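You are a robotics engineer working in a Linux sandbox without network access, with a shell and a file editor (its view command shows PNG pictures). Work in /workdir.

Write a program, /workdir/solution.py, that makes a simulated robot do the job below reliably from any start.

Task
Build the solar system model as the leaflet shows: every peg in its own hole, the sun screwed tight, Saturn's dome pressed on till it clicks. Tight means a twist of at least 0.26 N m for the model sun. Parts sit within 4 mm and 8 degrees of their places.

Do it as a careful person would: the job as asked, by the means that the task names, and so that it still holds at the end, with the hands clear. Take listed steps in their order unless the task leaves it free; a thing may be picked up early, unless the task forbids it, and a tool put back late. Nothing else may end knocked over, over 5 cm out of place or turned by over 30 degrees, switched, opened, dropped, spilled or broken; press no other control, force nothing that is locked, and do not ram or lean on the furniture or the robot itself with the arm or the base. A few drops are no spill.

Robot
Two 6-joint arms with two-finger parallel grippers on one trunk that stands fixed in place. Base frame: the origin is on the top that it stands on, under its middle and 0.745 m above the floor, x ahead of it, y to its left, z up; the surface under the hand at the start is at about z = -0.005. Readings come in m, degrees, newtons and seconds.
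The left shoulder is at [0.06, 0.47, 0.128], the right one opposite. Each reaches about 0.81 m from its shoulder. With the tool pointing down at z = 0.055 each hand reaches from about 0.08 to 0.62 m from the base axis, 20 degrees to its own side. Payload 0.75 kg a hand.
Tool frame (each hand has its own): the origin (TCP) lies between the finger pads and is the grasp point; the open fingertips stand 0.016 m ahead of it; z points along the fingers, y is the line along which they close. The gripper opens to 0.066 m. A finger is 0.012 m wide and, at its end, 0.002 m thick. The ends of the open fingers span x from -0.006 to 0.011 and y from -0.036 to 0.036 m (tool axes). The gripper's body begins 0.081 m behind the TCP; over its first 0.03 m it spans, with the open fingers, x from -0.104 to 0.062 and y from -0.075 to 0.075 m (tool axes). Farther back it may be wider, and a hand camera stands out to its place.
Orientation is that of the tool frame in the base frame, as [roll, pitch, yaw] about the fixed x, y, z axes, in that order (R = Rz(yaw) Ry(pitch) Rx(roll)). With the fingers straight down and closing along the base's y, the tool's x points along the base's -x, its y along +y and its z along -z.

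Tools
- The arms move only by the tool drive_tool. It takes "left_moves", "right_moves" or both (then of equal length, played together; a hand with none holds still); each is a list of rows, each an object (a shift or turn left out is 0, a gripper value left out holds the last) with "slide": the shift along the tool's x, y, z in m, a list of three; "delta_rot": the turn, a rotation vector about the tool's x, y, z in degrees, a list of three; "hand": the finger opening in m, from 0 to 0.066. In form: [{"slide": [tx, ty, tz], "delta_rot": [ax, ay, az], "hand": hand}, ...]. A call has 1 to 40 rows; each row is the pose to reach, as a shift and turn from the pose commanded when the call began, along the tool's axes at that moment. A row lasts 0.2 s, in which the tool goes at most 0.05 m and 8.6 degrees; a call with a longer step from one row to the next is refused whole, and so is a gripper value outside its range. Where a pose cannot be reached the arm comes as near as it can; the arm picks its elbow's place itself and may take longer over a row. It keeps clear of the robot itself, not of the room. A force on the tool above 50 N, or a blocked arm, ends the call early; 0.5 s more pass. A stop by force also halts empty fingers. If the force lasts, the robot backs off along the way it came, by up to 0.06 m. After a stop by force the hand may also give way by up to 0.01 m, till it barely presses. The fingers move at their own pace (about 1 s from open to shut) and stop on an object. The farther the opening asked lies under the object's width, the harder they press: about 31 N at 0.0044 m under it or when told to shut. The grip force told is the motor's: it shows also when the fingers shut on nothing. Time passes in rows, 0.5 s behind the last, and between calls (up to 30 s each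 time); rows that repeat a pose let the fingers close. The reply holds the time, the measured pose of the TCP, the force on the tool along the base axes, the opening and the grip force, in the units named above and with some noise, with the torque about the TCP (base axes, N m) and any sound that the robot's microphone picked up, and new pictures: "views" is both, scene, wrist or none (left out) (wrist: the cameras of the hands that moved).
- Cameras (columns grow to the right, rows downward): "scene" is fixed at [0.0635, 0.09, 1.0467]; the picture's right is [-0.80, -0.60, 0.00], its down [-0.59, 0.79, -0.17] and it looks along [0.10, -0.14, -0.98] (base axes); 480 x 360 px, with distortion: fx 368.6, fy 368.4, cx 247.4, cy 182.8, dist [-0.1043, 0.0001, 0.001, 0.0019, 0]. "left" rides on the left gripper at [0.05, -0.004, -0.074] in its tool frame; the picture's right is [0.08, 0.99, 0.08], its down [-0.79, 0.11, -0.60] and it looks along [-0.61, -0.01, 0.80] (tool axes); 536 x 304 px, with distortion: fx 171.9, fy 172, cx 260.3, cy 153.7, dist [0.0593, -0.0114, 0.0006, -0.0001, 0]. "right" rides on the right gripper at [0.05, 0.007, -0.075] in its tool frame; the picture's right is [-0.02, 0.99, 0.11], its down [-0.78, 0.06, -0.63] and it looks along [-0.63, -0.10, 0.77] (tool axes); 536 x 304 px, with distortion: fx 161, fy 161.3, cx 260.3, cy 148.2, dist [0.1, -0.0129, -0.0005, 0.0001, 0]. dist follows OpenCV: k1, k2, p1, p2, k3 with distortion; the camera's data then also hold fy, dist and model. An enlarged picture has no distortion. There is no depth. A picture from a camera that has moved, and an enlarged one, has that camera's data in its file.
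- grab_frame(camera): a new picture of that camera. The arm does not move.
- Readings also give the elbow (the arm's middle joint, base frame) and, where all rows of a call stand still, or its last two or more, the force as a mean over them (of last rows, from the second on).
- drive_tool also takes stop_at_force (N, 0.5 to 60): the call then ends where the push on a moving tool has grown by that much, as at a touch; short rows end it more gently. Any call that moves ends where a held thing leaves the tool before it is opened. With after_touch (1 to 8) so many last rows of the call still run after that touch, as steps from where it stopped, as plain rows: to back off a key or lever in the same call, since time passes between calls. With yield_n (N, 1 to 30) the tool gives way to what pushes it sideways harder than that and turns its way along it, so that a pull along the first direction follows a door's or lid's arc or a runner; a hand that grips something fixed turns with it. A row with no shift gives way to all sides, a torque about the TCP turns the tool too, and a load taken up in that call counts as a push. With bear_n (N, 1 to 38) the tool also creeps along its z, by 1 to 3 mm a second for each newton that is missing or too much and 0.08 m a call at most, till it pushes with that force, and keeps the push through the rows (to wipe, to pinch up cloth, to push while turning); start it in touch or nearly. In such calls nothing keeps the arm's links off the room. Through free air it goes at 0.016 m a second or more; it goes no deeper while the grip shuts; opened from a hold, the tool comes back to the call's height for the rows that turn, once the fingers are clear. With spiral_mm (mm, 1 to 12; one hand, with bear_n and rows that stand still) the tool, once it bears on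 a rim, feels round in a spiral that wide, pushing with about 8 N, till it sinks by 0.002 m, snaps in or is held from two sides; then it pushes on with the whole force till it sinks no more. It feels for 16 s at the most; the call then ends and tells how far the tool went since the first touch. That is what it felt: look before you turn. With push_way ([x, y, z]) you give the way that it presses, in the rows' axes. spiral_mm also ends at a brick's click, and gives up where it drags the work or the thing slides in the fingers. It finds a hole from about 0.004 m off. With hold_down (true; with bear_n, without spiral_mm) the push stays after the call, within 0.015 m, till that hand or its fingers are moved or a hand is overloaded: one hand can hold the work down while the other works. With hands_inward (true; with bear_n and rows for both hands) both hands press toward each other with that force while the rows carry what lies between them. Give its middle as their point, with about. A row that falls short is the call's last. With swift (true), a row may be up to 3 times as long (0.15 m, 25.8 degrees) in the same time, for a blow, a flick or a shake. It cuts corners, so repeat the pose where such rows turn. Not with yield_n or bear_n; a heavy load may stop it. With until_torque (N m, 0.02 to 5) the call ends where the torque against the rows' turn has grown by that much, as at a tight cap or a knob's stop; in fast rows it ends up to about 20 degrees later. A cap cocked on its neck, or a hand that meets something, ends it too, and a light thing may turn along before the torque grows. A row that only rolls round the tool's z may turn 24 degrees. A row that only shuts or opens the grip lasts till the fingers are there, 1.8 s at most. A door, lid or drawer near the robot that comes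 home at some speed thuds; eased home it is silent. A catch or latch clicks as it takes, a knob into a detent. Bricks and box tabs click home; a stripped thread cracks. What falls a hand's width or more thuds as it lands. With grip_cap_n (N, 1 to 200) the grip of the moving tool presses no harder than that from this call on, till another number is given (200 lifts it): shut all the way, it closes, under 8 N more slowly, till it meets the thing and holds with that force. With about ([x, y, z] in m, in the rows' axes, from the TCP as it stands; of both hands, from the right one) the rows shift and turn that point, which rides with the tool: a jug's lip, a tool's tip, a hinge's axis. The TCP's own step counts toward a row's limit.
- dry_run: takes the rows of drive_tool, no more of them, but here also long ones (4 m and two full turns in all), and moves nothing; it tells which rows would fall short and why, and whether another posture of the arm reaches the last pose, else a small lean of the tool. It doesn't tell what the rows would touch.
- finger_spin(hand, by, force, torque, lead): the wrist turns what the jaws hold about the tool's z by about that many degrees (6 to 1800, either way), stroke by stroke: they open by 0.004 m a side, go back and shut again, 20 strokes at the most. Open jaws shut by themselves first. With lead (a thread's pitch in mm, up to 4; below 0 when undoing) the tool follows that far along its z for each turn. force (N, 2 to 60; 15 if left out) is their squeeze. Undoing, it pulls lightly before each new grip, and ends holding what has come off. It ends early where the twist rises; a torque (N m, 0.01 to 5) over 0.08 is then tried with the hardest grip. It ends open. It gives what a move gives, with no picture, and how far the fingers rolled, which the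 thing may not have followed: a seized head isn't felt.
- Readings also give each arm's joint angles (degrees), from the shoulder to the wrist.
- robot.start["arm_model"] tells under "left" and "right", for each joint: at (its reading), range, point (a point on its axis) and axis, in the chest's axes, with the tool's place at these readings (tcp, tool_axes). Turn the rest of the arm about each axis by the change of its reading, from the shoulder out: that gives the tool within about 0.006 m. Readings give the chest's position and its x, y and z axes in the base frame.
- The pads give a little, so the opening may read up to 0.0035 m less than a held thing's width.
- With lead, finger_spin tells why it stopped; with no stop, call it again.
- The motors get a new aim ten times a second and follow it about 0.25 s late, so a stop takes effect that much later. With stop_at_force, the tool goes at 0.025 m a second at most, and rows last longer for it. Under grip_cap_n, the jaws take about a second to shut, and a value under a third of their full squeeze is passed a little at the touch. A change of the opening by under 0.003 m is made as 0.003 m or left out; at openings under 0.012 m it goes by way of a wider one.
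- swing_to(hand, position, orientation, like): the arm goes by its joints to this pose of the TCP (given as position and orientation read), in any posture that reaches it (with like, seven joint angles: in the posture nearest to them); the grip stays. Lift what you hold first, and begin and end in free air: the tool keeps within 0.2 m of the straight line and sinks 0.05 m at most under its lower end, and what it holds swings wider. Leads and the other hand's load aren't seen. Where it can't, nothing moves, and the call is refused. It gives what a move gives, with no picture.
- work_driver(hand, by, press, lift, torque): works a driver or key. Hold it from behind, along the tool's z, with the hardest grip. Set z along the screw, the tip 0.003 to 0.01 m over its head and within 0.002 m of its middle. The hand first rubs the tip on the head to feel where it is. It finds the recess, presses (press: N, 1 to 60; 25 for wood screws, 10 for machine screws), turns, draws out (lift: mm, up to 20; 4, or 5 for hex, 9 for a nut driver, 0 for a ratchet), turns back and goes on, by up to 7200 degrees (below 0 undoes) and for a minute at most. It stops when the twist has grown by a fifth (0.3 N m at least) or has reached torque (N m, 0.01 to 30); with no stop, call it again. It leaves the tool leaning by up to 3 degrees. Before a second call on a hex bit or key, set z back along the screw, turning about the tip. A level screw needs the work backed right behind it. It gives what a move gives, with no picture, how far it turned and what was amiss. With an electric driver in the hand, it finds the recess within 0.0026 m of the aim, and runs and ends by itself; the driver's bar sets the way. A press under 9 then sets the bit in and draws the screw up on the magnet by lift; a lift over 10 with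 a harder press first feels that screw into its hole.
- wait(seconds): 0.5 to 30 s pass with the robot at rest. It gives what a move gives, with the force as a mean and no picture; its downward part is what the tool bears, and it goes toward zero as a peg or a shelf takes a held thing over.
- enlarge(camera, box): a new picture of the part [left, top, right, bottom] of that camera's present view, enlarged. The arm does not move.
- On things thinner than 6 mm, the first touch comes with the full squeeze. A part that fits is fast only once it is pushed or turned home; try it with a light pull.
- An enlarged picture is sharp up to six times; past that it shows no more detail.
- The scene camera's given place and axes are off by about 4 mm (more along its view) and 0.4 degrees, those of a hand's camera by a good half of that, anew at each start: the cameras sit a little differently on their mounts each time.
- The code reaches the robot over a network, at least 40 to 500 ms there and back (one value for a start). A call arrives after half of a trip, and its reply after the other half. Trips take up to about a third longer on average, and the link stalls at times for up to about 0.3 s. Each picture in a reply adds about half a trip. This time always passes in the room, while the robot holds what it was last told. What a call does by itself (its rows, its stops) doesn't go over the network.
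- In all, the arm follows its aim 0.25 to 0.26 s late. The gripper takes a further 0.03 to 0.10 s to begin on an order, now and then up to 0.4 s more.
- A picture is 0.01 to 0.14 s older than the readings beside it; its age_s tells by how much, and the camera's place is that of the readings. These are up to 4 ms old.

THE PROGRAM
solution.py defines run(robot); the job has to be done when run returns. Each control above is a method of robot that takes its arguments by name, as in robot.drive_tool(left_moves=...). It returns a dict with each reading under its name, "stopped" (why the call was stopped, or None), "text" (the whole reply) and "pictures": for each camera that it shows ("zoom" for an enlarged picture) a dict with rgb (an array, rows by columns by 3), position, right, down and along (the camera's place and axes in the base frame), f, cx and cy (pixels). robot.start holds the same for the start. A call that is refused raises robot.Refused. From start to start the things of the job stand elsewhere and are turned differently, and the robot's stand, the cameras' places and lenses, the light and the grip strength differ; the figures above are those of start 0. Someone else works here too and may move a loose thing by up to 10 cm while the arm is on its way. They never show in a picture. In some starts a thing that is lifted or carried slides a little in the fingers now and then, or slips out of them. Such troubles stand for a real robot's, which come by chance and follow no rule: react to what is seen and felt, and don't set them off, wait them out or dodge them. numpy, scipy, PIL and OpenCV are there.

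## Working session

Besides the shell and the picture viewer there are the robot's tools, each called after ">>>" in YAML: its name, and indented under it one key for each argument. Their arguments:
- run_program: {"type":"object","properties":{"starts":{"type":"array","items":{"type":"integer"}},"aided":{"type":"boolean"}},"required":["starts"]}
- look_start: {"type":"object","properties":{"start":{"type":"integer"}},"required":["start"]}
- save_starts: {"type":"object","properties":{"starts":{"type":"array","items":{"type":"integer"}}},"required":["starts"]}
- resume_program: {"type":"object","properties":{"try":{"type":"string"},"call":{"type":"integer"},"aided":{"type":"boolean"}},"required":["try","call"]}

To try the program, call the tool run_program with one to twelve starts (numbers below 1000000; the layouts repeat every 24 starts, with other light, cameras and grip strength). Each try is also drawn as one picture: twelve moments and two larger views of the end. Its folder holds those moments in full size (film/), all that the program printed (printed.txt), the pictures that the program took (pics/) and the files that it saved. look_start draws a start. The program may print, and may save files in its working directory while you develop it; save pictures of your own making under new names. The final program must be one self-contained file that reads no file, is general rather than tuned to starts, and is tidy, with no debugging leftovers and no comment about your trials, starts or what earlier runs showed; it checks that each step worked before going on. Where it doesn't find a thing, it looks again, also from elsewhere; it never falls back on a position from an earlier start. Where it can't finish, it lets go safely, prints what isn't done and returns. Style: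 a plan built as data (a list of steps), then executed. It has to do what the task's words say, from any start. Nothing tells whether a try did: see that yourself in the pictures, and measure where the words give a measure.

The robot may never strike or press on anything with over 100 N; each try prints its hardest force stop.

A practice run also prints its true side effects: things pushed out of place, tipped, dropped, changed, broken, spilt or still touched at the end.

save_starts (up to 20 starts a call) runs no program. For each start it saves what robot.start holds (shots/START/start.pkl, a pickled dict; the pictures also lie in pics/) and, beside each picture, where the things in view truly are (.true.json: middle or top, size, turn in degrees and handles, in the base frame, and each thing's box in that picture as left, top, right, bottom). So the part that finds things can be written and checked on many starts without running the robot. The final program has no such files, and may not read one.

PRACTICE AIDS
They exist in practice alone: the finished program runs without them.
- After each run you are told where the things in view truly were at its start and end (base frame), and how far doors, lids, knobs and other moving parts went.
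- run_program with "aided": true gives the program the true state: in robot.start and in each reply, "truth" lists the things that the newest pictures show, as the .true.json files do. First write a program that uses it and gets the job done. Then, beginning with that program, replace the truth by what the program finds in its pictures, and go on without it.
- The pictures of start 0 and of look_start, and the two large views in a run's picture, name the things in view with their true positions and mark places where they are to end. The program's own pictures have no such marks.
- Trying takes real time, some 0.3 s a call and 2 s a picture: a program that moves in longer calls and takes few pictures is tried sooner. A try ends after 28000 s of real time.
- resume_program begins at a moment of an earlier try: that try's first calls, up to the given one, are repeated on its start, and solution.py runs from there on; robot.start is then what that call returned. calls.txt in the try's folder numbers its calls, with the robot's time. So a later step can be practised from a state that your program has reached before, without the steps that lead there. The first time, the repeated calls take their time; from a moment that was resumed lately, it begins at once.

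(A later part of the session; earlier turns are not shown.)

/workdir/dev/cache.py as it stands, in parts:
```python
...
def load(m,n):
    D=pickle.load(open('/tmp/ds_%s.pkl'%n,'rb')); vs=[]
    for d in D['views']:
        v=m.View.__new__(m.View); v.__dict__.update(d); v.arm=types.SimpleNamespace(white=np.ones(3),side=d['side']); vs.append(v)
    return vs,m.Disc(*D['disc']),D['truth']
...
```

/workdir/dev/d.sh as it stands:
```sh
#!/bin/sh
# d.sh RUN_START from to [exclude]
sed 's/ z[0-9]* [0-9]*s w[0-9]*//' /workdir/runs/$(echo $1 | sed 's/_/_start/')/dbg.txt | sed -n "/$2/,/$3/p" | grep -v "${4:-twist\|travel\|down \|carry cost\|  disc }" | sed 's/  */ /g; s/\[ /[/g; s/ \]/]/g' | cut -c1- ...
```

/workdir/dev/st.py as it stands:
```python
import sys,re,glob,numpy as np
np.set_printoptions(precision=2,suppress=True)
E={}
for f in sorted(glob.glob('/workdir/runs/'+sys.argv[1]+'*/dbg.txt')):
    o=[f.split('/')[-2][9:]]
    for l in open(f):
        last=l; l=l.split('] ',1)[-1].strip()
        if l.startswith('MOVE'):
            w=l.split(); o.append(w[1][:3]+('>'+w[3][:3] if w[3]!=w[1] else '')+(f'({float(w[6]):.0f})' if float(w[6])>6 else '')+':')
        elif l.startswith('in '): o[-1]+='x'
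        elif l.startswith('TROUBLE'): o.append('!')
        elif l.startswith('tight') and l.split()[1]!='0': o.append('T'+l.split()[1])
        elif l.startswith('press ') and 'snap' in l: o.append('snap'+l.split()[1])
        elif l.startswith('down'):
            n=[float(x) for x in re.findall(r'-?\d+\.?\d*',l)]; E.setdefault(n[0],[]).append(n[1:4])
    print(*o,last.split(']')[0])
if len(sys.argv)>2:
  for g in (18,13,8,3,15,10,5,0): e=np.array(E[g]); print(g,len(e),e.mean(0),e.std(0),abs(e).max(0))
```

>>> run_program:
  starts: [97,75,77,78,79,80,82,84,85,86,87,93]

```text
start 97: the program ran to its end; ended at 1131 s after 754 calls; force stops 0; side effects: none; picture: runs/019_start97/film.png
truly, at the start (base frame, m): model mercury middle [0.134, -0.288, 0.016], turned -13.0 degrees; model venus middle [0.425, 0.227, 0.001], turned 93.0 degrees; model mars middle [0.317, 0.333, 0.017], turned -170.0 degrees; model jupiter middle [0.238, 0.276, 0.031], turned 153.0 degrees; saturn bowl middle [0.354, -0.188, 0.025], turned 124.0 degrees; model uranus middle [0.104, 0.006, 0.021], turned -32.0 degrees; model neptune middle [0.3, 0.195, 0.026], turned 148.0 degrees; model moon middle [0.183, 0.272, 0.021], turned 129.0 degrees; saturn ring middle [0.32, -0.26, 0.01], turned 110.0 degrees; model sun middle [0.424, -0.18, 0.018], turned 91.0 degrees; saturn dome middle [0.398, -0.253, 0.02], turned -85.0 degrees; orbit disc middle [0.301, -0.012, 0.012], turned -85.0 degrees; cream work board middle [0.301, -0.012, 0.004], turned -85.0 degrees; solar system leaflet middle [0.565, -0.04, 0.124], turned -84.0 degrees; pink t-shirt middle [0.376, -0.482, 0.023], its own corners (two of the hem, then the upper outer ends) [[0.389, -0.56, -0.007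], [0.373, -0.489, -0.007], [0.47, -0.423, -0.007], [0.305, -0.543, -0.007]], the middle of its top edge [0.391, -0.396, -0.003], 20% lying open
truly, at the end (base frame, m): model mercury middle [0.26, -0.002, 0.026], turned 26.0 degrees; model venus middle [0.28, -0.058, 0.028], turned 58.0 degrees; model earth middle [0.276, 0.041, 0.029], turned -68.0 degrees; model mars middle [0.239, -0.042, 0.027], turned 79.0 degrees; model jupiter middle [0.344, 0.051, 0.036], turned -146.0 degrees; saturn bowl middle [0.366, -0.066, 0.03], turned 125.0 degrees; model uranus middle [0.302, -0.104, 0.031], turned -85.0 degrees; model neptune middle [0.397, 0.006, 0.031], turned -166.0 degrees; model moon middle [0.241, 0.049, 0.025], turned -103.0 degrees; saturn ring middle [0.367, -0.066, 0.05], turned 57.0 degrees; model sun middle [0.301, -0.012, 0.044], turned -2.0 degrees; saturn dome middle [0.366, -0.066, 0.062], turned 150.0 degrees; pink t-shirt middle [0.376, -0.482, 0.023], its own corners (two of the hem, then the upper outer ends) [[0.389, -0.56, -0.007], [0.373, -0.489, -0.007], [0.47, -0.423, -0.007], [0.305, -0.543, -0.007]], the middle of its top edge [0.391, -0.396, -0.003], 20% lying open
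The model is built.

start 75: the program ran to its end; ended at 941 s after 776 calls; force stops 0; side effects: none; picture: runs/019_start75/film.png
truly, at the start (base frame, m): model mercury middle [0.132, -0.216, 0.024], turned 24.0 degrees; model venus middle [0.335, 0.247, 0.026], turned 163.0 degrees; model earth middle [0.207, -0.244, 0.033], turned -151.0 degrees; model mars middle [0.435, 0.049, 0.031], turned 152.0 degrees; model jupiter middle [0.322, 0.067, 0.04], turned 2.0 degrees; saturn bowl middle [0.298, -0.28, 0.034], turned -57.0 degrees; model uranus middle [0.165, 0.129, 0.029], turned -46.0 degrees; model neptune middle [0.44, 0.132, 0.035], turned -73.0 degrees; model moon middle [0.221, 0.184, 0.029], turned -62.0 degrees; saturn ring middle [0.291, -0.358, 0.018], turned -106.0 degrees; model sun middle [0.37, -0.298, 0.034], turned -138.0 degrees; saturn dome middle [0.375, -0.365, 0.028], turned -11.0 degrees; orbit disc middle [0.317, -0.094, 0.02], turned -95.0 degrees; cream work board middle [0.317, -0.094, 0.011], turned -95.0 degrees; solar system leaflet middle [0.572, -0.126, 0.131], turned -94.0 degrees; pink t-shirt middle [0.31, -0.57, 0.03], its own corners (two of the hem, then the upper outer ends) [[0.308, -0.649, -0.001], [0.305, -0.577, -0.001], [0.412, -0.529, -0.001], [0.229, -0.619, -0.001]], the middle of its top edge [0.339, -0.488, 0.003], 20% lying open
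truly, at the end (base frame, m): model mercury middle [0.276, -0.076, 0.035], turned 34.0 degrees; model venus middle [0.286, -0.14, 0.037], turned 52.0 degrees; model earth middle [0.301, -0.035, 0.038], turned -120.0 degrees; model mars middle [0.247, -0.114, 0.036], turned 144.0 degrees; model jupiter middle [0.374, -0.036, 0.045], turned -57.0 degrees; saturn bowl middle [0.375, -0.164, 0.039], turned -93.0 degrees; model uranus middle [0.301, -0.191, 0.04], turned -25.0 degrees; model neptune middle [0.422, -0.095, 0.04], turned -153.0 degrees; model moon middle [0.266, -0.02, 0.034], turned 29.0 degrees; saturn ring middle [0.375, -0.164, 0.06], turned 110.0 degrees; model sun middle [0.317, -0.095, 0.054], turned 24.0 degrees; saturn dome middle [0.375, -0.164, 0.073], turned -120.0 degrees; pink t-shirt middle [0.31, -0.57, 0.03], its own corners (two of the hem, then the upper outer ends) [[0.308, -0.649, -0.001], [0.305, -0.577, -0.001], [0.412, -0.529, -0.001], [0.229, -0.619, -0.001]], the middle of its top edge [0.339, -0.488, 0.003], 20% lying open; orbit disc middle [0.317, -0.095, 0.02], turned -95.0 degrees; cream work board middle [0.318, -0.094, 0.011], turned -95.0 degrees
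The model is built.

start 77: the program ran to its end; ended at 1121 s after 792 calls; force stops 0; side effects: none; picture: runs/019_start77/film.png
truly, at the start (base frame, m): model mercury middle [0.157, 0.224, 0.025], turned 104.0 degrees; model venus middle [0.364, 0.097, 0.028], turned -59.0 degrees; model earth middle [0.112, -0.091, 0.023], turned -23.0 degrees; model mars middle [0.42, 0.269, 0.021], turned 179.0 degrees; model jupiter middle [0.266, -0.245, 0.035], turned -36.0 degrees; saturn bowl middle [0.241, 0.225, 0.029], turned 50.0 degrees; model uranus middle [0.375, 0.238, 0.031], turned -172.0 degrees; model neptune middle [0.14, 0.153, 0.03], turned 124.0 degrees; model moon middle [0.221, -0.278, 0.025], turned -168.0 degrees; saturn ring middle [0.269, -0.321, 0.014], turned -85.0 degrees; model sun middle [0.369, -0.238, 0.022], turned -127.0 degrees; saturn dome middle [0.348, -0.318, 0.024], turned -88.0 degrees; orbit disc middle [0.266, -0.067, 0.016], turned -88.0 degrees; solar system leaflet middle [0.528, -0.101, 0.128], turned -88.0 degrees; cream work board middle [0.266, -0.067, 0.007], turned -88.0 degrees
truly, at the end (base frame, m): model mercury middle [0.226, -0.054, 0.03], turned -130.0 degrees; model venus middle [0.242, -0.114, 0.032], turned -128.0 degrees; model earth middle [0.245, -0.012, 0.033], turned 152.0 degrees; model mars middle [0.202, -0.093, 0.031], turned 83.0 degrees; model jupiter middle [0.316, -0.007, 0.04], turned 158.0 degrees; saturn bowl middle [0.328, -0.128, 0.034], turned 105.0 degrees; model uranus middle [0.26, -0.161, 0.035], turned -127.0 degrees; model neptune middle [0.365, -0.058, 0.035], turned -147.0 degrees; model moon middle [0.21, -0.002, 0.029], turned -178.0 degrees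; saturn ring middle [0.328, -0.128, 0.054], turned 108.0 degrees; model sun middle [0.267, -0.068, 0.048], turned -138.0 degrees; saturn dome middle [0.328, -0.128, 0.066], turned 152.0 degrees; pink t-shirt middle [0.31, -0.541, 0.027], its own corners (two of the hem, then the upper outer ends) [[0.317, -0.62, -0.004], [0.306, -0.548, -0.004], [0.407, -0.489, -0.004], [0.235, -0.598, -0.004]], the middle of its top edge [0.33, -0.456, 0.0], 20% lying open; orbit disc middle [0.267, -0.068, 0.016], turned -89.0 degrees; solar system leaflet middle [0.528, -0.101, 0.128], turned -88.0 degrees
The model is built.

start 78: the program ran to its end; ended at 1535 s after 1390 calls; force stops 0; side effects: none; picture: runs/019_start78/film.png
truly, at the start (base frame, m): model mercury middle [0.314, 0.333, 0.028], turned -44.0 degrees; model venus middle [0.428, 0.205, 0.03], turned 8.0 degrees; model earth middle [0.169, -0.114, 0.025], turned -104.0 degrees; model mars middle [0.207, -0.259, 0.029], turned -157.0 degrees; model jupiter middle [0.399, 0.37, 0.032], turned -66.0 degrees; saturn bowl middle [0.308, -0.117, 0.032], turned -30.0 degrees; model uranus middle [0.178, 0.186, 0.028], turned -39.0 degrees; model neptune middle [0.445, 0.305, 0.033], turned 55.0 degrees; model moon middle [0.233, 0.378, 0.021], turned -30.0 degrees; saturn ring middle [0.307, -0.231, 0.016], turned -81.0 degrees; model sun middle [0.453, -0.157, 0.023], turned -14.0 degrees; saturn dome middle [0.39, -0.234, 0.026], turned -93.0 degrees; orbit disc middle [0.324, 0.031, 0.018], turned -93.0 degrees; cream work board middle [0.324, 0.031, 0.009], turned -93.0 degrees; solar system leaflet middle [0.597, 0.026, 0.129], turned -92.0 degrees; pink t-shirt middle [0.333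, -0.444, 0.028], its own corners (two of the hem, then the upper outer ends) [[0.334, -0.524, -0.002], [0.328, -0.451, -0.002], [0.433, -0.4, -0.003], [0.253, -0.496, -0.003]], the middle of its top edge [0.359, -0.362, 0.001], 20% lying open
truly, at the end (base frame, m): model mercury middle [0.283, 0.049, 0.033], turned 65.0 degrees; model venus middle [0.294, -0.014, 0.035], turned 109.0 degrees; model earth middle [0.306, 0.091, 0.036], turned -80.0 degrees; model mars middle [0.255, 0.011, 0.034], turned 77.0 degrees; model jupiter middle [0.378, 0.091, 0.043], turned -64.0 degrees; saturn bowl middle [0.206, -0.105, 0.027], turned -158.0 degrees; model uranus middle [0.31, -0.064, 0.038], turned 80.0 degrees; model neptune middle [0.427, 0.034, 0.038], turned -65.0 degrees; model moon middle [0.27, 0.104, 0.032], turned 171.0 degrees; saturn ring middle [0.307, -0.23, 0.016], turned -81.0 degrees; model sun middle [0.324, 0.031, 0.051], turned -165.0 degrees; saturn dome middle [0.39, -0.234, 0.026], turned -93.0 degrees; pink t-shirt middle [0.333, -0.444, 0.028], its own corners (two of the hem, then the upper outer ends) [[0.334, -0.524, -0.002], [0.328, -0.451, -0.002], [0.433, -0.4, -0.003], [0.253, -0.496, -0.003]], the middle of its top edge [0.359, -0.362, 0.001], 20% lying open
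Trouble: the sun is not where it was
Trouble: the bowl is not where it was
Trouble: the bowl is nowhere to be seen
Trouble: the bowl is nowhere to be seen
Trouble: the bowl is nowhere to be seen
Trouble: the bowl is nowhere to be seen
Not done: fit bowl, fit ring, fit dome, click dome, review model

start 79: the program ran to its end; ended at 1527 s after 1483 calls; force stops 0; side effects: none; picture: runs/019_start79/film.png
truly, at the start (base frame, m): model mercury middle [0.153, -0.342, 0.018], turned -121.0 degrees; model venus middle [0.418, 0.139, 0.027], turned -25.0 degrees; model earth middle [0.249, -0.21, 0.027], turned 59.0 degrees; model mars middle [0.478, 0.186, 0.02], turned 101.0 degrees; model jupiter middle [0.346, 0.245, 0.035], turned -100.0 degrees; saturn bowl middle [0.311, -0.233, 0.028], turned -124.0 degrees; model uranus middle [0.267, 0.136, 0.03], turned 18.0 degrees; model neptune middle [0.431, 0.224, 0.029], turned 74.0 degrees; model moon middle [0.252, 0.235, 0.023], turned 0.0 degrees; saturn ring middle [0.302, -0.337, 0.012], turned -99.0 degrees; model sun middle [0.442, -0.235, 0.019], turned -13.0 degrees; saturn dome middle [0.386, -0.34, 0.022], turned -92.0 degrees; orbit disc middle [0.315, -0.07, 0.014], turned -92.0 degrees; cream work board middle [0.315, -0.07, 0.005], turned -92.0 degrees; solar system leaflet middle [0.584, -0.136, 0.125], turned -92.0 degrees; pink t-shirt middle [0.33, -0.545, 0.024], its own corners (two of the hem, then the upper outer ends) [[0.333, -0.625, -0.006], [0.326, -0.552, -0.007], [0.43, -0.499, -0.007], [0.252, -0.598, -0.007]], the middle of its top edge [0.356, -0.462, -0.003], 20% lying open
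truly, at the end (base frame, m): model mercury middle [0.27, -0.056, 0.029], turned -48.0 degrees; model venus middle [0.282, -0.119, 0.032], turned -122.0 degrees; model earth middle [0.294, -0.013, 0.032], turned 80.0 degrees; model mars middle [0.242, -0.095, 0.03], turned 112.0 degrees; model jupiter middle [0.368, -0.013, 0.04], turned -54.0 degrees; saturn bowl middle [0.397, -0.246, 0.024], turned -11.0 degrees; model uranus middle [0.299, -0.171, 0.035], turned 56.0 degrees; model neptune middle [0.417, -0.07, 0.034], turned 91.0 degrees; model moon middle [0.258, 0.001, 0.028], turned 97.0 degrees; saturn ring middle [0.301, -0.337, 0.012], turned -99.0 degrees; model sun middle [0.312, -0.074, 0.048], turned -167.0 degrees; saturn dome middle [0.386, -0.34, 0.022], turned -92.0 degrees; pink t-shirt middle [0.33, -0.545, 0.024], its own corners (two of the hem, then the upper outer ends) [[0.333, -0.625, -0.006], [0.326, -0.552, -0.007], [0.43, -0.499, -0.007], [0.252, -0.598, -0.007]], the middle of its top edge [0.356, -0.462, -0.003], 20% lying open; orbit disc middle [0.312, -0.074, 0.014], turned -93.0 degrees
Trouble: the bowl is not where it was
Trouble: the bowl is nowhere to be seen
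Trouble: the bowl is nowhere to be seen
Trouble: the bowl is nowhere to be seen
Trouble: the bowl is nowhere to be seen
Not done: fit bowl, fit ring, fit dome, click dome, review model

start 80: the program ran to its end; ended at 1030 s after 774 calls; force stops 0; side effects: none; picture: runs/019_start80/film.png
truly, at the start (base frame, m): model mercury middle [0.25, -0.221, 0.024], turned 60.0 degrees; model venus middle [0.349, 0.282, 0.027], turned -171.0 degrees; model earth middle [0.185, -0.146, 0.022], turned 3.0 degrees; model mars middle [0.382, 0.319, 0.02], turned -159.0 degrees; model jupiter middle [0.484, -0.23, 0.034], turned -167.0 degrees; saturn bowl middle [0.341, 0.115, 0.028], turned -2.0 degrees; model uranus middle [0.157, 0.094, 0.024], turned 116.0 degrees; model neptune middle [0.435, 0.309, 0.023], turned -161.0 degrees; model moon middle [0.252, 0.237, 0.023], turned -27.0 degrees; saturn ring middle [0.353, -0.29, 0.012], turned -95.0 degrees; model sun middle [0.412, -0.221, 0.028], turned -47.0 degrees; saturn dome middle [0.434, -0.28, 0.022], turned -83.0 degrees; orbit disc middle [0.327, -0.032, 0.014], turned -83.0 degrees; cream work board middle [0.327, -0.032, 0.006], turned -83.0 degrees; solar system leaflet middle [0.6, -0.016, 0.126], turned -84.0 degrees; pink t-shirt middle [0.414, -0.5, 0.025], its own corners (two of the hem, then the upper outer ends) [[0.428, -0.578, -0.005], [0.411, -0.508, -0.006], [0.506, -0.44, -0.006], [0.344, -0.564, -0.006]], the middle of its top edge [0.427, -0.414, -0.002], 20% lying open
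truly, at the end (base frame, m): model mercury middle [0.284, -0.024, 0.029], turned -122.0 degrees; model venus middle [0.306, -0.083, 0.031], turned -147.0 degrees; model earth middle [0.3, 0.021, 0.032], turned -167.0 degrees; model mars middle [0.263, -0.066, 0.03], turned -96.0 degrees; model jupiter middle [0.371, 0.032, 0.039], turned -64.0 degrees; saturn bowl middle [0.395, -0.09, 0.033], turned 38.0 degrees; model uranus middle [0.329, -0.129, 0.034], turned 120.0 degrees; model neptune middle [0.427, -0.015, 0.034], turned 74.0 degrees; model moon middle [0.263, 0.028, 0.028], turned -144.0 degrees; saturn ring middle [0.394, -0.091, 0.054], turned -142.0 degrees; model sun middle [0.327, -0.035, 0.047], turned -4.0 degrees; saturn dome middle [0.394, -0.091, 0.066], turned -85.0 degrees; pink t-shirt middle [0.414, -0.5, 0.025], its own corners (two of the hem, then the upper outer ends) [[0.428, -0.578, -0.005], [0.411, -0.508, -0.006], [0.506, -0.44, -0.006], [0.344, -0.564, -0.006]], the middle of its top edge [0.427, -0.414, -0.002], 20% lying open
The model is built.

start 82: the program ran to its end; ended at 922 s after 769 calls; force stops 0; side effects: none; picture: runs/019_start82/film.png
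truly, at the start (base frame, m): model mercury middle [0.437, 0.157, 0.028], turned -45.0 degrees; model venus middle [0.259, 0.216, 0.031], turned -20.0 degrees; model earth middle [0.218, -0.265, 0.031], turned 5.0 degrees; model mars middle [0.211, -0.3, 0.03], turned 126.0 degrees; model jupiter middle [0.36, 0.274, 0.033], turned 152.0 degrees; saturn bowl middle [0.305, -0.212, 0.032], turned 35.0 degrees; model uranus middle [0.149, 0.044, 0.028], turned -107.0 degrees; model neptune middle [0.342, 0.11, 0.033], turned 163.0 degrees; model moon middle [0.168, 0.211, 0.022], turned 59.0 degrees; saturn ring middle [0.315, -0.322, 0.017], turned -93.0 degrees; model sun middle [0.407, -0.225, 0.025], turned -14.0 degrees; saturn dome middle [0.393, -0.321, 0.027], turned -90.0 degrees; orbit disc middle [0.317, -0.069, 0.019], turned -90.0 degrees; cream work board middle [0.317, -0.069, 0.01], turned -90.0 degrees; solar system leaflet middle [0.568, -0.105, 0.131], turned -91.0 degrees; pink t-shirt middle [0.35, -0.543, 0.03], its own corners (two of the hem, then the upper outer ends) [[0.355, -0.622, 0.0], [0.346, -0.55, -0.001], [0.448, -0.494, -0.001], [0.273, -0.598, -0.001]], the middle of its top edge [0.372, -0.46, 0.003], 20% lying open
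truly, at the end (base frame, m): model mercury middle [0.277, -0.055, 0.033], turned -97.0 degrees; model venus middle [0.291, -0.114, 0.035], turned 6.0 degrees; model earth middle [0.296, -0.013, 0.036], turned 178.0 degrees; model mars middle [0.252, -0.093, 0.034], turned 53.0 degrees; model jupiter middle [0.367, -0.01, 0.043], turned -177.0 degrees; saturn bowl middle [0.377, -0.13, 0.037], turned 18.0 degrees; model uranus middle [0.309, -0.162, 0.038], turned -102.0 degrees; model neptune middle [0.416, -0.061, 0.038], turned -162.0 degrees; saturn ring middle [0.377, -0.13, 0.057], turned -119.0 degrees; model sun middle [0.317, -0.07, 0.051], turned 77.0 degrees; saturn dome middle [0.377, -0.13, 0.069], turned -98.0 degrees; pink t-shirt middle [0.35, -0.543, 0.03], its own corners (two of the hem, then the upper outer ends) [[0.355, -0.622, 0.0], [0.346, -0.55, -0.001], [0.448, -0.494, -0.001], [0.273, -0.598, -0.001]], the middle of its top edge [0.372, -0.46, 0.003], 20% lying open; orbit disc middle [0.317, -0.07, 0.019], turned -90.0 degrees; cream work board middle [0.318, -0.069, 0.01], turned -90.0 degrees
The model is built.

start 84: the program ran to its end; ended at 995 s after 876 calls; force stops 0; side effects: none; picture: runs/019_start84/film.png
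truly, at the start (base frame, m): model mercury middle [0.186, -0.103, 0.021], turned 162.0 degrees; model venus middle [0.377, 0.411, 0.004], turned -4.0 degrees; model earth middle [0.185, 0.026, 0.024], turned 52.0 degrees; model mars middle [0.425, 0.231, 0.028], turned -131.0 degrees; model jupiter middle [0.428, 0.357, 0.037], turned 45.0 degrees; saturn bowl middle [0.351, -0.085, 0.031], turned -58.0 degrees; model uranus middle [0.179, 0.192, 0.027], turned -156.0 degrees; model neptune middle [0.351, 0.366, 0.032], turned -153.0 degrees; model moon middle [0.201, 0.328, 0.026], turned -67.0 degrees; saturn ring middle [0.34, -0.196, 0.015], turned 88.0 degrees; model sun middle [0.431, -0.081, 0.023], turned 128.0 degrees; saturn dome middle [0.422, -0.192, 0.025], turned -88.0 degrees; orbit disc middle [0.335, 0.064, 0.017], turned -88.0 degrees; cream work board middle [0.335, 0.064, 0.008], turned -88.0 degrees; solar system leaflet middle [0.606, 0.071, 0.128], turned -86.0 degrees; pink t-shirt middle [0.384, -0.409, 0.028], its own corners (two of the hem, then the upper outer ends) [[0.392, -0.488, -0.003], [0.38, -0.417, -0.003], [0.48, -0.356, -0.003], [0.309, -0.467, -0.003]], the middle of its top edge [0.403, -0.325, 0.001], 20% lying open
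truly, at the end (base frame, m): model mercury middle [0.292, 0.079, 0.032], turned -131.0 degrees; model venus middle [0.309, 0.018, 0.034], turned -97.0 degrees; model earth middle [0.311, 0.122, 0.035], turned 61.0 degrees; model mars middle [0.268, 0.038, 0.033], turned -99.0 degrees; model jupiter middle [0.384, 0.128, 0.042], turned 2.0 degrees; saturn bowl middle [0.397, 0.005, 0.036], turned -94.0 degrees; model uranus middle [0.329, -0.03, 0.037], turned -29.0 degrees; model neptune middle [0.435, 0.077, 0.037], turned 42.0 degrees; model moon middle [0.276, 0.133, 0.031], turned 58.0 degrees; saturn ring middle [0.396, 0.005, 0.057], turned 56.0 degrees; model sun middle [0.334, 0.065, 0.05], turned 45.0 degrees; saturn dome middle [0.422, -0.192, 0.025], turned -88.0 degrees; pink t-shirt middle [0.384, -0.409, 0.028], its own corners (two of the hem, then the upper outer ends) [[0.392, -0.488, -0.003], [0.38, -0.417, -0.003], [0.48, -0.356, -0.003], [0.309, -0.467, -0.003]], the middle of its top edge [0.403, -0.325, 0.001], 20% lying open; cream work board middle [0.335, 0.064, 0.008], turned -88.0 degrees; orbit disc middle [0.334, 0.065, 0.017], turned -88.0 degrees
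Trouble: the mars is not where it was
Trouble: the hands cannot get at the dome
Trouble: the hands cannot get at the dome
Trouble: the hands cannot get at the dome
Trouble: the hands cannot get at the dome
Trouble: the hands cannot get at the dome
Not done: fit dome, click dome, review model

start 85: the program ran to its end; ended at 478 s after 409 calls; force stops 0; side effects: none; picture: runs/019_start85/film.png
truly, at the start (base frame, m): model mercury middle [0.119, -0.354, 0.02], turned 151.0 degrees; model venus middle [0.464, 0.138, 0.023], turned -107.0 degrees; model earth middle [0.137, -0.174, 0.023], turned 103.0 degrees; model mars middle [0.366, 0.26, 0.022], turned 167.0 degrees; model jupiter middle [0.356, 0.133, 0.036], turned 107.0 degrees; saturn bowl middle [0.276, -0.248, 0.03], turned -102.0 degrees; model uranus middle [0.166, 0.137, 0.026], turned 76.0 degrees; model neptune middle [0.444, 0.215, 0.031], turned -35.0 degrees; model moon middle [0.136, 0.255, 0.02], turned -45.0 degrees; saturn ring middle [0.269, -0.325, 0.014], turned 81.0 degrees; model sun middle [0.342, -0.199, 0.022], turned 99.0 degrees; saturn dome middle [0.35, -0.333, 0.024], turned -96.0 degrees; orbit disc middle [0.3, -0.068, 0.016], turned -96.0 degrees; cream work board middle [0.3, -0.068, 0.008], turned -96.0 degrees; solar system leaflet middle [0.563, -0.095, 0.128], turned -96.0 degrees; pink t-shirt middle [0.281, -0.543, 0.027], its own corners (two of the hem, then the upper outer ends) [[0.278, -0.622, -0.004], [0.277, -0.55, -0.004], [0.384, -0.504, -0.004], [0.199, -0.59, -0.004]], the middle of its top edge [0.312, -0.462, 0.0], 20% lying open
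truly, at the end (base frame, m): model mercury middle [0.119, -0.354, 0.02], turned 151.0 degrees; model venus middle [0.268, -0.11, 0.033], turned -122.0 degrees; model earth middle [0.137, -0.174, 0.023], turned 103.0 degrees; model mars middle [0.366, 0.26, 0.022], turned 167.0 degrees; model jupiter middle [0.356, 0.133, 0.036], turned 107.0 degrees; saturn bowl middle [0.276, -0.248, 0.03], turned -102.0 degrees; model uranus middle [0.166, 0.137, 0.026], turned 76.0 degrees; model neptune middle [0.444, 0.214, 0.031], turned -35.0 degrees; model moon middle [0.136, 0.255, 0.02], turned -45.0 degrees; saturn ring middle [0.268, -0.325, 0.014], turned 81.0 degrees; model sun middle [0.3, -0.068, 0.049], turned 19.0 degrees; saturn dome middle [0.349, -0.333, 0.024], turned -96.0 degrees; pink t-shirt middle [0.281, -0.543, 0.027], its own corners (two of the hem, then the upper outer ends) [[0.278, -0.622, -0.004], [0.277, -0.55, -0.004], [0.384, -0.504, -0.004], [0.199, -0.59, -0.004]], the middle of its top edge [0.312, -0.462, 0.0], 20% lying open; orbit disc middle [0.3, -0.068, 0.016], turned -96.0 degrees; cream work board middle [0.3, -0.068, 0.008], turned -96.0 degrees
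Trouble: row 1 steps farther than a row can; nothing moved
Trouble: row 1 steps farther than a row can; nothing moved
Trouble: row 1 steps farther than a row can; nothing moved
Trouble: row 1 steps farther than a row can; nothing moved
Trouble: row 1 steps farther than a row can; nothing moved
Trouble: row 1 steps farther than a row can; nothing moved
Not done: fit mercury, fit mars, fit moon, fit earth, fit neptune, fit uranus, fit jupiter, fit bowl, fit ring, fit dome, click dome, review model

start 86: the program ran to its end; ended at 589 s after 507 calls; force stops 0; side effects: none; picture: runs/019_start86/film.png
truly, at the start (base frame, m): model mercury middle [0.207, -0.096, 0.03], turned 138.0 degrees; model venus middle [0.192, -0.225, 0.032], turned -135.0 degrees; model earth middle [0.327, 0.307, 0.033], turned 47.0 degrees; model mars middle [0.404, 0.387, 0.025], turned -163.0 degrees; model jupiter middle [0.472, 0.298, 0.04], turned 166.0 degrees; saturn bowl middle [0.358, -0.103, 0.034], turned 169.0 degrees; model uranus middle [0.359, 0.205, 0.036], turned -91.0 degrees; model neptune middle [0.255, 0.273, 0.035], turned -2.0 degrees; model moon middle [0.144, 0.354, 0.023], turned -121.0 degrees; saturn ring middle [0.318, -0.215, 0.018], turned -75.0 degrees; model sun middle [0.485, -0.115, 0.02], turned -7.0 degrees; saturn dome middle [0.4, -0.22, 0.028], turned -93.0 degrees; orbit disc middle [0.339, 0.047, 0.02], turned -93.0 degrees; cream work board middle [0.339, 0.047, 0.011], turned -93.0 degrees; solar system leaflet middle [0.608, -0.012, 0.131], turned -94.0 degrees; pink t-shirt middle [0.34, -0.429, 0.03], its own corners (two of the hem, then the upper outer ends) [[0.34, -0.508, 0.0], [0.336, -0.435, 0.0],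 [0.441, -0.385, 0.0], [0.26, -0.479, 0.0]], the middle of its top edge [0.368, -0.346, 0.003], 20% lying open
truly, at the end (base frame, m): model mercury middle [0.297, 0.066, 0.035], turned -173.0 degrees; model venus middle [0.308, 0.003, 0.037], turned 130.0 degrees; model earth middle [0.327, 0.307, 0.033], turned 47.0 degrees; model mars middle [0.268, 0.027, 0.036], turned -87.0 degrees; model jupiter middle [0.472, 0.298, 0.04], turned 166.0 degrees; saturn bowl middle [0.358, -0.103, 0.034], turned 169.0 degrees; model uranus middle [0.359, 0.205, 0.036], turned -91.0 degrees; model neptune middle [0.255, 0.273, 0.035], turned -3.0 degrees; model moon middle [0.121, 0.356, 0.004], turned -99.0 degrees; saturn ring middle [0.318, -0.215, 0.018], turned -75.0 degrees; model sun middle [0.338, 0.047, 0.054], turned -24.0 degrees; saturn dome middle [0.4, -0.22, 0.028], turned -94.0 degrees; pink t-shirt middle [0.34, -0.429, 0.03], its own corners (two of the hem, then the upper outer ends) [[0.34, -0.508, 0.0], [0.336, -0.435, 0.0], [0.441, -0.385, 0.0], [0.26, -0.479, 0.0]], the middle of its top edge [0.368, -0.346, 0.003], 20% lying open; cream work board middle [0.339, 0.047, 0.011], turned -94.0 degrees; orbit disc middle [0.338, 0.047, 0.02], turned -94.0 degrees
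Trouble: the moon slipped out of the fingers
Trouble: row 1 steps farther than a row can; nothing moved
Trouble: row 1 steps farther than a row can; nothing moved
Trouble: row 1 steps farther than a row can; nothing moved
Trouble: row 1 steps farther than a row can; nothing moved
Trouble: row 1 steps farther than a row can; nothing moved
Not done: fit moon, fit earth, fit neptune, fit uranus, fit jupiter, fit bowl, fit ring, fit dome, click dome, review model

start 87: the program ran to its end; ended at 1106 s after 793 calls; force stops 0; side effects: none; picture: runs/019_start87/film.png
truly, at the start (base frame, m): model mercury middle [0.172, -0.174, 0.02], turned -169.0 degrees; model venus middle [0.288, 0.327, 0.022], turned -113.0 degrees; model earth middle [0.195, -0.308, 0.023], turned -16.0 degrees; model mars middle [0.318, 0.261, 0.027], turned -48.0 degrees; model jupiter middle [0.302, 0.17, 0.035], turned 59.0 degrees; saturn bowl middle [0.303, -0.169, 0.029], turned 99.0 degrees; model uranus middle [0.118, 0.104, 0.025], turned -144.0 degrees; model neptune middle [0.362, 0.346, 0.025], turned -85.0 degrees; model moon middle [0.218, 0.267, 0.025], turned -38.0 degrees; saturn ring middle [0.332, -0.257, 0.014], turned 113.0 degrees; model sun middle [0.393, -0.202, 0.022], turned -55.0 degrees; saturn dome middle [0.412, -0.248, 0.024], turned -83.0 degrees; orbit disc middle [0.307, -0.003, 0.016], turned -83.0 degrees; cream work board middle [0.307, -0.003, 0.007], turned -83.0 degrees; solar system leaflet middle [0.572, 0.016, 0.127], turned -82.0 degrees; pink t-shirt middle [0.393, -0.471, 0.027], its own corners (two of the hem, then the upper outer ends) [[0.406, -0.549, -0.004], [0.389, -0.478, -0.004], [0.485, -0.41, -0.004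], [0.323, -0.534, -0.004]], the middle of its top edge [0.405, -0.385, 0.0], 20% lying open
truly, at the end (base frame, m): model mercury middle [0.267, 0.008, 0.03], turned -8.0 degrees; model venus middle [0.288, -0.05, 0.033], turned -95.0 degrees; model earth middle [0.282, 0.052, 0.033], turned 148.0 degrees; model mars middle [0.246, -0.033, 0.031], turned 45.0 degrees; model jupiter middle [0.353, 0.063, 0.04], turned -19.0 degrees; saturn bowl middle [0.376, -0.056, 0.034], turned 60.0 degrees; model uranus middle [0.312, -0.096, 0.036], turned -121.0 degrees; model neptune middle [0.408, 0.017, 0.035], turned 110.0 degrees; model moon middle [0.247, 0.06, 0.029], turned 83.0 degrees; saturn ring middle [0.376, -0.056, 0.055], turned 64.0 degrees; model sun middle [0.309, -0.002, 0.048], turned 78.0 degrees; saturn dome middle [0.376, -0.056, 0.067], turned -77.0 degrees; pink t-shirt middle [0.393, -0.471, 0.027], its own corners (two of the hem, then the upper outer ends) [[0.406, -0.549, -0.004], [0.389, -0.478, -0.004], [0.485, -0.41, -0.004], [0.323, -0.534, -0.004]], the middle of its top edge [0.405, -0.385, 0.0], 20% lying open
Trouble: the jupiter is not where it was
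The model is built.

start 93: the program ran to its end; ended at 1050 s after 841 calls; force stops 0; side effects: none; picture: runs/019_start93/film.png
truly, at the start (base frame, m): model mercury middle [0.298, -0.307, 0.021], turned 127.0 degrees; model venus middle [0.383, 0.374, 0.005], turned 179.0 degrees; model earth middle [0.174, -0.261, 0.024], turned -134.0 degrees; model mars middle [0.436, 0.251, 0.028], turned 25.0 degrees; model jupiter middle [0.362, 0.265, 0.037], turned -144.0 degrees; saturn bowl middle [0.324, -0.149, 0.031], turned 63.0 degrees; model uranus middle [0.104, 0.104, 0.026], turned 31.0 degrees; model neptune middle [0.444, 0.376, 0.026], turned 107.0 degrees; model moon middle [0.186, 0.284, 0.02], turned 178.0 degrees; saturn ring middle [0.324, -0.229, 0.014], turned 91.0 degrees; model sun middle [0.377, -0.118, 0.023], turned -175.0 degrees; saturn dome middle [0.407, -0.231, 0.025], turned -177.0 degrees; orbit disc middle [0.333, 0.04, 0.016], turned -91.0 degrees; cream work board middle [0.333, 0.04, 0.007], turned -91.0 degrees; solar system leaflet middle [0.612, 0.055, 0.127], turned -91.0 degrees; pink t-shirt middle [0.354, -0.435, 0.026], its own corners (two of the hem, then the upper outer ends) [[0.357, -0.514, -0.004], [0.35, -0.442, -0.005], [0.453, -0.388, -0.005], [0.276, -0.488, -0.005]], the middle of its top edge [0.378, -0.352, -0.001], 20% lying open
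truly, at the end (base frame, m): model mercury middle [0.29, 0.058, 0.032], turned 48.0 degrees; model venus middle [0.304, -0.006, 0.034], turned 120.0 degrees; model earth middle [0.313, 0.102, 0.035], turned -24.0 degrees; model mars middle [0.263, 0.018, 0.033], turned 47.0 degrees; model jupiter middle [0.388, 0.103, 0.042], turned -143.0 degrees; saturn bowl middle [0.397, -0.024, 0.036], turned 34.0 degrees; model uranus middle [0.322, -0.057, 0.037], turned 21.0 degrees; model neptune middle [0.439, 0.048, 0.037], turned 103.0 degrees; model moon middle [0.277, 0.115, 0.031], turned -50.0 degrees; saturn ring middle [0.398, -0.023, 0.057], turned 43.0 degrees; model sun middle [0.333, 0.041, 0.051], turned -45.0 degrees; saturn dome middle [0.398, -0.022, 0.07], turned 122.0 degrees; pink t-shirt middle [0.354, -0.435, 0.026], its own corners (two of the hem, then the upper outer ends) [[0.357, -0.514, -0.004], [0.35, -0.442, -0.005], [0.453, -0.388, -0.005], [0.276, -0.488, -0.005]], the middle of its top edge [0.378, -0.352, -0.001], 20% lying open
Trouble: the sun slipped out of the fingers
The model is built.
```

```bash
cd /workdir && export OMP_NUM_THREADS=1; (nohup python3 dev/sets.py 019_start78 019_start84 019_start86 > /tmp/s1.txt 2>&1 &) ; (nohup python3 dev/sets.py 019_start79 019_start87 019_start93 > /tmp/s2.txt 2>&1 &); python3 dev/st.py 019 1; dev/d.sh 019_85 "STEP fit mercury" TROUBLE "xxx" | head -30; dev/d.sh 019_86 "STEP fit moon" REFUSED "xxx" | head -40
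```

```text
75 sun:x T0.63 ven(6):x mer:x mar:x moo:x ear:x nep:x ura:x jup:x bow:x rin:xx dom:x snap12 [776 z284 941s w1367
77 sun:x T0.76 ven:x mer:x mar:x moo:x ear:x nep:x ura:xxx jup:xx bow:x rin:x dom:x snap8 [792 z291 1120s w1519
78 sun:x ! sun:x T0.5 ven:x mer:x mar:x moo:x ear:x nep:x ura:xx jup:x bow: ! ! ! ! ! [1390 z848 1535s w1903
79 sun:x T0.85 ven:x mer:x mar:x moo:x ear:x nep:x ura:x jup:x bow: ! ! ! ! ! [1483 z964 1527s w1925
80 sun:x T0.9 ven:x mer:xx mar:x moo:xx ear:x nep:x ura:x jup:x bow:xx rin:xx dom:x snap8 [774 z276 1030s w1397
82 sun:x T0.62 ven:x mer:x mar:x moo:x ear:x nep:x ura:x jup:x bow:x rin:xxx dom:x snap8 [769 z287 922s w1351
84 sun:x T0.68 ven(6):x mer:x mar: ! mar:x moo:x ear:x nep:x ura:x jup:x bow:x rin:x dom(inf): ! dom(inf): ! dom(inf): ! dom(inf): ! dom(inf): ! [876 z415 995s w1307
85 sun:x T0.8 ven:xx mer: ! mer: ! mer: ! mer: ! mer: ! ! [409 z192 475s w681
86 sun(16):x T0.93 ven:x mer:x mar:x moo: ! ! ! ! ! ! [507 z233 587s w838
87 sun(8):x T0.95 ven:xx mer:x mar:x moo:xx ear:x nep:x ura:xxx jup: ! jup(7):x bow:x rin:x dom:x snap12 [793 z312 1106s w1461
93 sun(6): ! sun:x T0.61 ven(7):xx mer:x mar:x moo:x ear:x nep:x ura:x jup:x bow:x rin:x dom:x snap8 [841 z310 1050s w1385
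97 sun(7):x T0.81 ven(12):xx mer:x mar:x moo:x ear:x nep:x ura:x jup:x bow:x rin:x dom:x snap8 [754 z277 1130s w1493
18 145 [-0.2   0.13 -0.67] [0.73 0.99 1.84] [2.1 2.5 8.2]
13 145 [-0.04  0.03  0.  ] [0.54 0.69 1.43] [1.5 3.1 4.4]
8 145 [-0.03  0.02  0.31] [0.62 0.65 1.21] [2.5 1.9 4. ]
3 145 [-0.09 -0.02  0.14] [0.55 0.6  1.35] [1.7 2.  4.1]
15 168 [ 0.   -0.09  0.21] [0.61 0.72 3.38] [ 2.1  4.1 42.2]
10 168 [ 0.04 -0.    0.35] [0.6  0.66 3.75] [ 2.4  4.  47. ]
5 168 [0.08 0.03 0.52] [0.61 0.68 4.1 ] [ 2.2  4.  51.8]
0 168 [ 0.11 -0.11  0.59] [0.61 0.7  4.52] [ 2.4  3.9 56.6]
[391] STEP fit mercury
[391] MOVE mercury to mercury right cost 1.0 direct 1.0 tilt 16 axis in tool [-0.2756 -0. -0.9613] [2. 0. 8.]
[391] travel [280. 450. 220.] level [118.8 220.] cost 0.119 leeway 23
[393] travel [128.9 -350.6 73.2] level [223.8 105.] cost 0.105 leeway 21
[395] >> drive_tool None | right hand out of reach, approached as far as the arm can: row 3 (row 3: the arm would meet the robot's body; short by 0.01
[396] see mercury [0.3 -0.3 -0.1] foot [0.2 -0.3 -0.1] tilt 0.2 match 0.83
[397] >> drive_tool None | right hand out of reach, approached as far as the arm can: row 5 (row 5: the arm would meet the robot's body; short by 0.00
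[398] >> drive_tool None | right hand out of reach, approached as far as the arm can: row 1 (row 1: the arm would meet the robot's body; short by 0.00
[398] down 15.0 [-2.1 -4.1 42.2] [-0.3, 0.6, 3.2] [0 0 0 0 0 1]
[399] >> drive_tool None | right hand out of reach, approached as far as the arm can: row 2 (row 2: the arm would meet the robot's body; short by 0.00
[399] down 10.0 [-0.7 -4. 47.] [-1.0, 0.6, 1.3] [0 0 0 0 0 1]
[400] >> drive_tool None | right hand out of reach, approached as far as the arm can: row 2 (row 2: the arm would meet the robot's body; short by 0.00
[400] down 5.0 [0.7 -4. 51.8] [-0.9, 1.3, 3.2] [0 0 0 0 0 1]
[401] >> drive_tool None | right hand out of reach, approached as far as the arm can: row 2 (row 2: the arm would meet the robot's body; short by 0.00
[401] down 0.0 [2. -3.9 56.6] [-1.0, 0.8, 2.7] [0 0 0 0 0 1]
[402] shut 0.0 0.0152 [1.5, -0.6, 1.9]
[404] REFUSED drive_tool row 1 steps farther than a row can; nothing moved
[404] TROUBLE row 1 steps farther than a row can; nothing moved
[404] STEP fit mercury
[404] MOVE mercury to mercury right cost 1.0 direct 1.0 tilt 16 axis in tool [-0.2756 -0. -0.9613] [2. 0. 8.]
[404] travel [129.3 -351.4 73.] level [102.3 81.4] cost 0.081 leeway 20
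[405] REFUSED drive_tool row 1 steps farther than a row can; nothing moved
[405] TROUBLE row 1 steps farther than a row can; nothing moved
[405] STEP fit mercury
[405] MOVE mercury to mercury right cost 1.0 direct 1.0 tilt 16 axis in tool [-0.2756 -0. -0.9613] [2. 0. 8.]
[405] travel [129.3 -351.4 73.] level [102.3 81.4] cost 0.081 leeway 20
[406] REFUSED drive_tool row 1 steps farther than a row can; nothing moved
[406] TROUBLE row 1 steps farther than a row can; nothing moved
[406] STEP fit mercury
[406] MOVE mercury to mercury right cost 1.0 direct 1.0 tilt 16 axis in tool [-0.2756 -0. -0.9613] [2. 0. 8.]
[454] STEP fit moon
[454] MOVE moon to moon left cost 0.5 direct 0.5 tilt 8 axis in tool [-0.1392 -0. -0.9903] [2. 0. 8.]
[454] travel [151.7 349.6 76.1] level [99.2 99.2] cost 0.099 leeway 22
[458] see moon [0.7 0.2 -0.1] foot [0.5 0.2 -0.1] tilt 0.2 match 0.82
[460] down 15.0 [0.1 -0.4 0.7] [1.1, 1.3, 3.6] [1 0 0 0 0 1]
[461] down 10.0 [1. -0.5 2.2] [0.6, -0.3, 2.9] [1 0 0 0 0 1]
[462] >> drive_tool None | left hand out of reach, approached as far as the arm can: row 2 (row 2: the arm would meet the robot's body; short by 0.006
[462] down 5.0 [1.7 -0.7 7.1] [0.2, -0.7, 2.4] [1 0 0 0 0 1]
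[463] >> drive_tool None | left hand out of reach, approached as far as the arm can: row 1 (row 1: the arm would meet the robot's body; short by 0.003
[463] down 0.0 [2.4 -0.7 12.1] [2.2, 0.1, 2.5] [1 0 0 0 0 1]
[464] shut 0.007 0.0135 [1.5, -0.2, 7.8]
[465] >> drive_tool stopped in row 2 (left hand): the held thing left the tool; the commanded pose is now the measured one | stopped in row 2 (left ha
[465] TROUBLE the moon slipped out of the fingers
[465] STEP fit moon
[465] travel [155.5 345. 153.4] level [81.1 153.4] cost 0.065 leeway 21
[475] travel [155.5 345. 153.4] level [155. 153.4] cost 0.065 leeway 21
[483] travel [155.5 345. 153.4] level [152.6 153.4] cost 0.064 leeway 34
[491] travel [155.5 345. 153.4] level [155.1 153.4] cost 0.064 leeway 34
[499] found moon[109, 355, 6] t86 m0.72
[499] travel [108.6 355.2 72.3] level [151.8 72.3] cost 0.064 leeway 6
[500] >> drive_tool None | left hand out of reach, approached as far as the arm can: row 32 (row 32: the arm would meet the robot's body; short by 0.0
[501] >> drive_tool None | left hand out of reach, approached as far as the arm can: row 1 (row 1: the arm would meet the robot's body; short by 0.002
[502] travel [108.6 355.2 72.3] level [97.9 72.3] cost 0.064 leeway 17
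[503] REFUSED drive_tool row 1 steps farther than a row can; nothing moved
[503] STEP fit moon
[503] travel [108.6 355.2 72.3] level [97.9 72.3] cost 0.064 leeway 6
[504] REFUSED drive_tool row 1 steps farther than a row can; nothing moved
[504] STEP fit moon
[504] travel [108.6 355.2 72.3] level [97.9 72.3] cost 0.064 leeway 6
[505] REFUSED drive_tool row 1 steps farther than a row can; nothing moved
[505] STEP fit moon
[505] travel [108.6 355.2 72.3] level [97.9 72.3] cost 0.064 leeway 6
[506] REFUSED drive_tool row 1 steps farther than a row can; nothing moved
```

```bash
cd /workdir && grep -h ">>" runs/019_*/dbg.txt | grep -v "first touch\|heard: snap" | cut -d']' -f2- | sed 's/[0-9.]*[0-9]/N/g' | cut -c1-420 | sort | uniq -c | sort -rn | head -12; python3 - <<'E'
import pickle
L=pickle.load(open('/workdir/runs/019_start85/log.pkl','rb'))
for i in (395,397,401): r=L[i][2]; print({k:v for k,v in r.items() if not k.startswith(('left','text','chest','pict'))})
E
grep -l dry_run exp/*.py
```

```text
      6     >> drive_tool None | right hand out of reach, approached as far as the arm can: row N (row N: the arm would meet the robot's body; short by N m and N degrees)
      4     >> drive_tool None | left hand out of reach, approached as far as the arm can: row N (row N: the arm would meet the robot's body; short by N m and N degrees)
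      2     >> drive_tool None | heard: thud
      1     >> drive_tool stopped in row N (right hand): the held thing left the tool; the commanded pose is now the measured one | stopped in row N (right hand): the held thing left the tool; the commanded pose is now the measured one
      1     >> drive_tool stopped in row N (left hand): the held thing left the tool; the commanded pose is now the measured one | stopped in row N (left hand): the held thing left the tool; the commanded pose is now the measured one
      1     >> drive_tool None | heard: thud, thud
{'stopped': None, 'time_s': 465.5, 'right_position': [0.1336, -0.3621, 0.0984], 'right_orientation': [178.1, 13.8, 7.6], 'right_ft_force': [0.3, 1.4, 2.9], 'right_wrist_torque': [-0.09, 0.01, -0.05], 'right_grip_width': 0.031, 'right_gripper_force': 0.1, 'right_joint angles': [45.1, -30.9, 0.0, 145.3, 7.0, 77.9, -144.9], 'right_elbow': [-0.013, -0.543, 0.4159], 'right hand out of reach, approached as far as the arm can': "row 3 (row 3: the arm would meet the robot's body; short by 0.018 m and 1.0 degrees)", "right joints allow a turn about the tool's z of": [20.0, -30.0]}
{'stopped': None, 'time_s': 468.2, 'right_position': [0.1284, -0.3658, 0.1013], 'right_orientation': [177.7, 14.7, 8.0], 'right_ft_force': [-0.2, 0.8, 2.8], 'right_wrist_torque': [-0.12, 0.04, -0.02], 'right_grip_width': 0.031, 'right_gripper_force': 0.0, 'right_joint angles': [45.4, -31.9, 0.0, 145.4, 7.1, 79.6, -145.0], 'right_elbow': [-0.0159, -0.5469, 0.4141], 'right hand out of reach, approached as far as the arm can': "row 5 (row 5: the arm would meet the robot's body; short by 0.009 m and 0.0 degrees)", "right joints allow a turn about the tool's z of": [0.0, -30.0]}
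{'stopped': None, 'time_s': 472.2, 'right_position': [0.1284, -0.3658, 0.1013], 'right_orientation': [177.7, 14.7, 8.0], 'right_ft_force': [-1.0, 0.8, 2.7], 'right_wrist_torque': [-0.1, 0.0, 0.02], 'right_grip_width': 0.031, 'right_gripper_force': 0.0, 'right_joint angles': [45.4, -31.9, 0.0, 145.4, 7.1, 79.6, -145.0], 'right_elbow': [-0.0159, -0.5469, 0.4141], 'right hand out of reach, approached as far as the arm can': "row 2 (row 2: the arm would meet the robot's body; short by 0.005 m and 0.0 degrees)", "right joints allow a turn about the tool's z of": [0.0, -30.0]}
```

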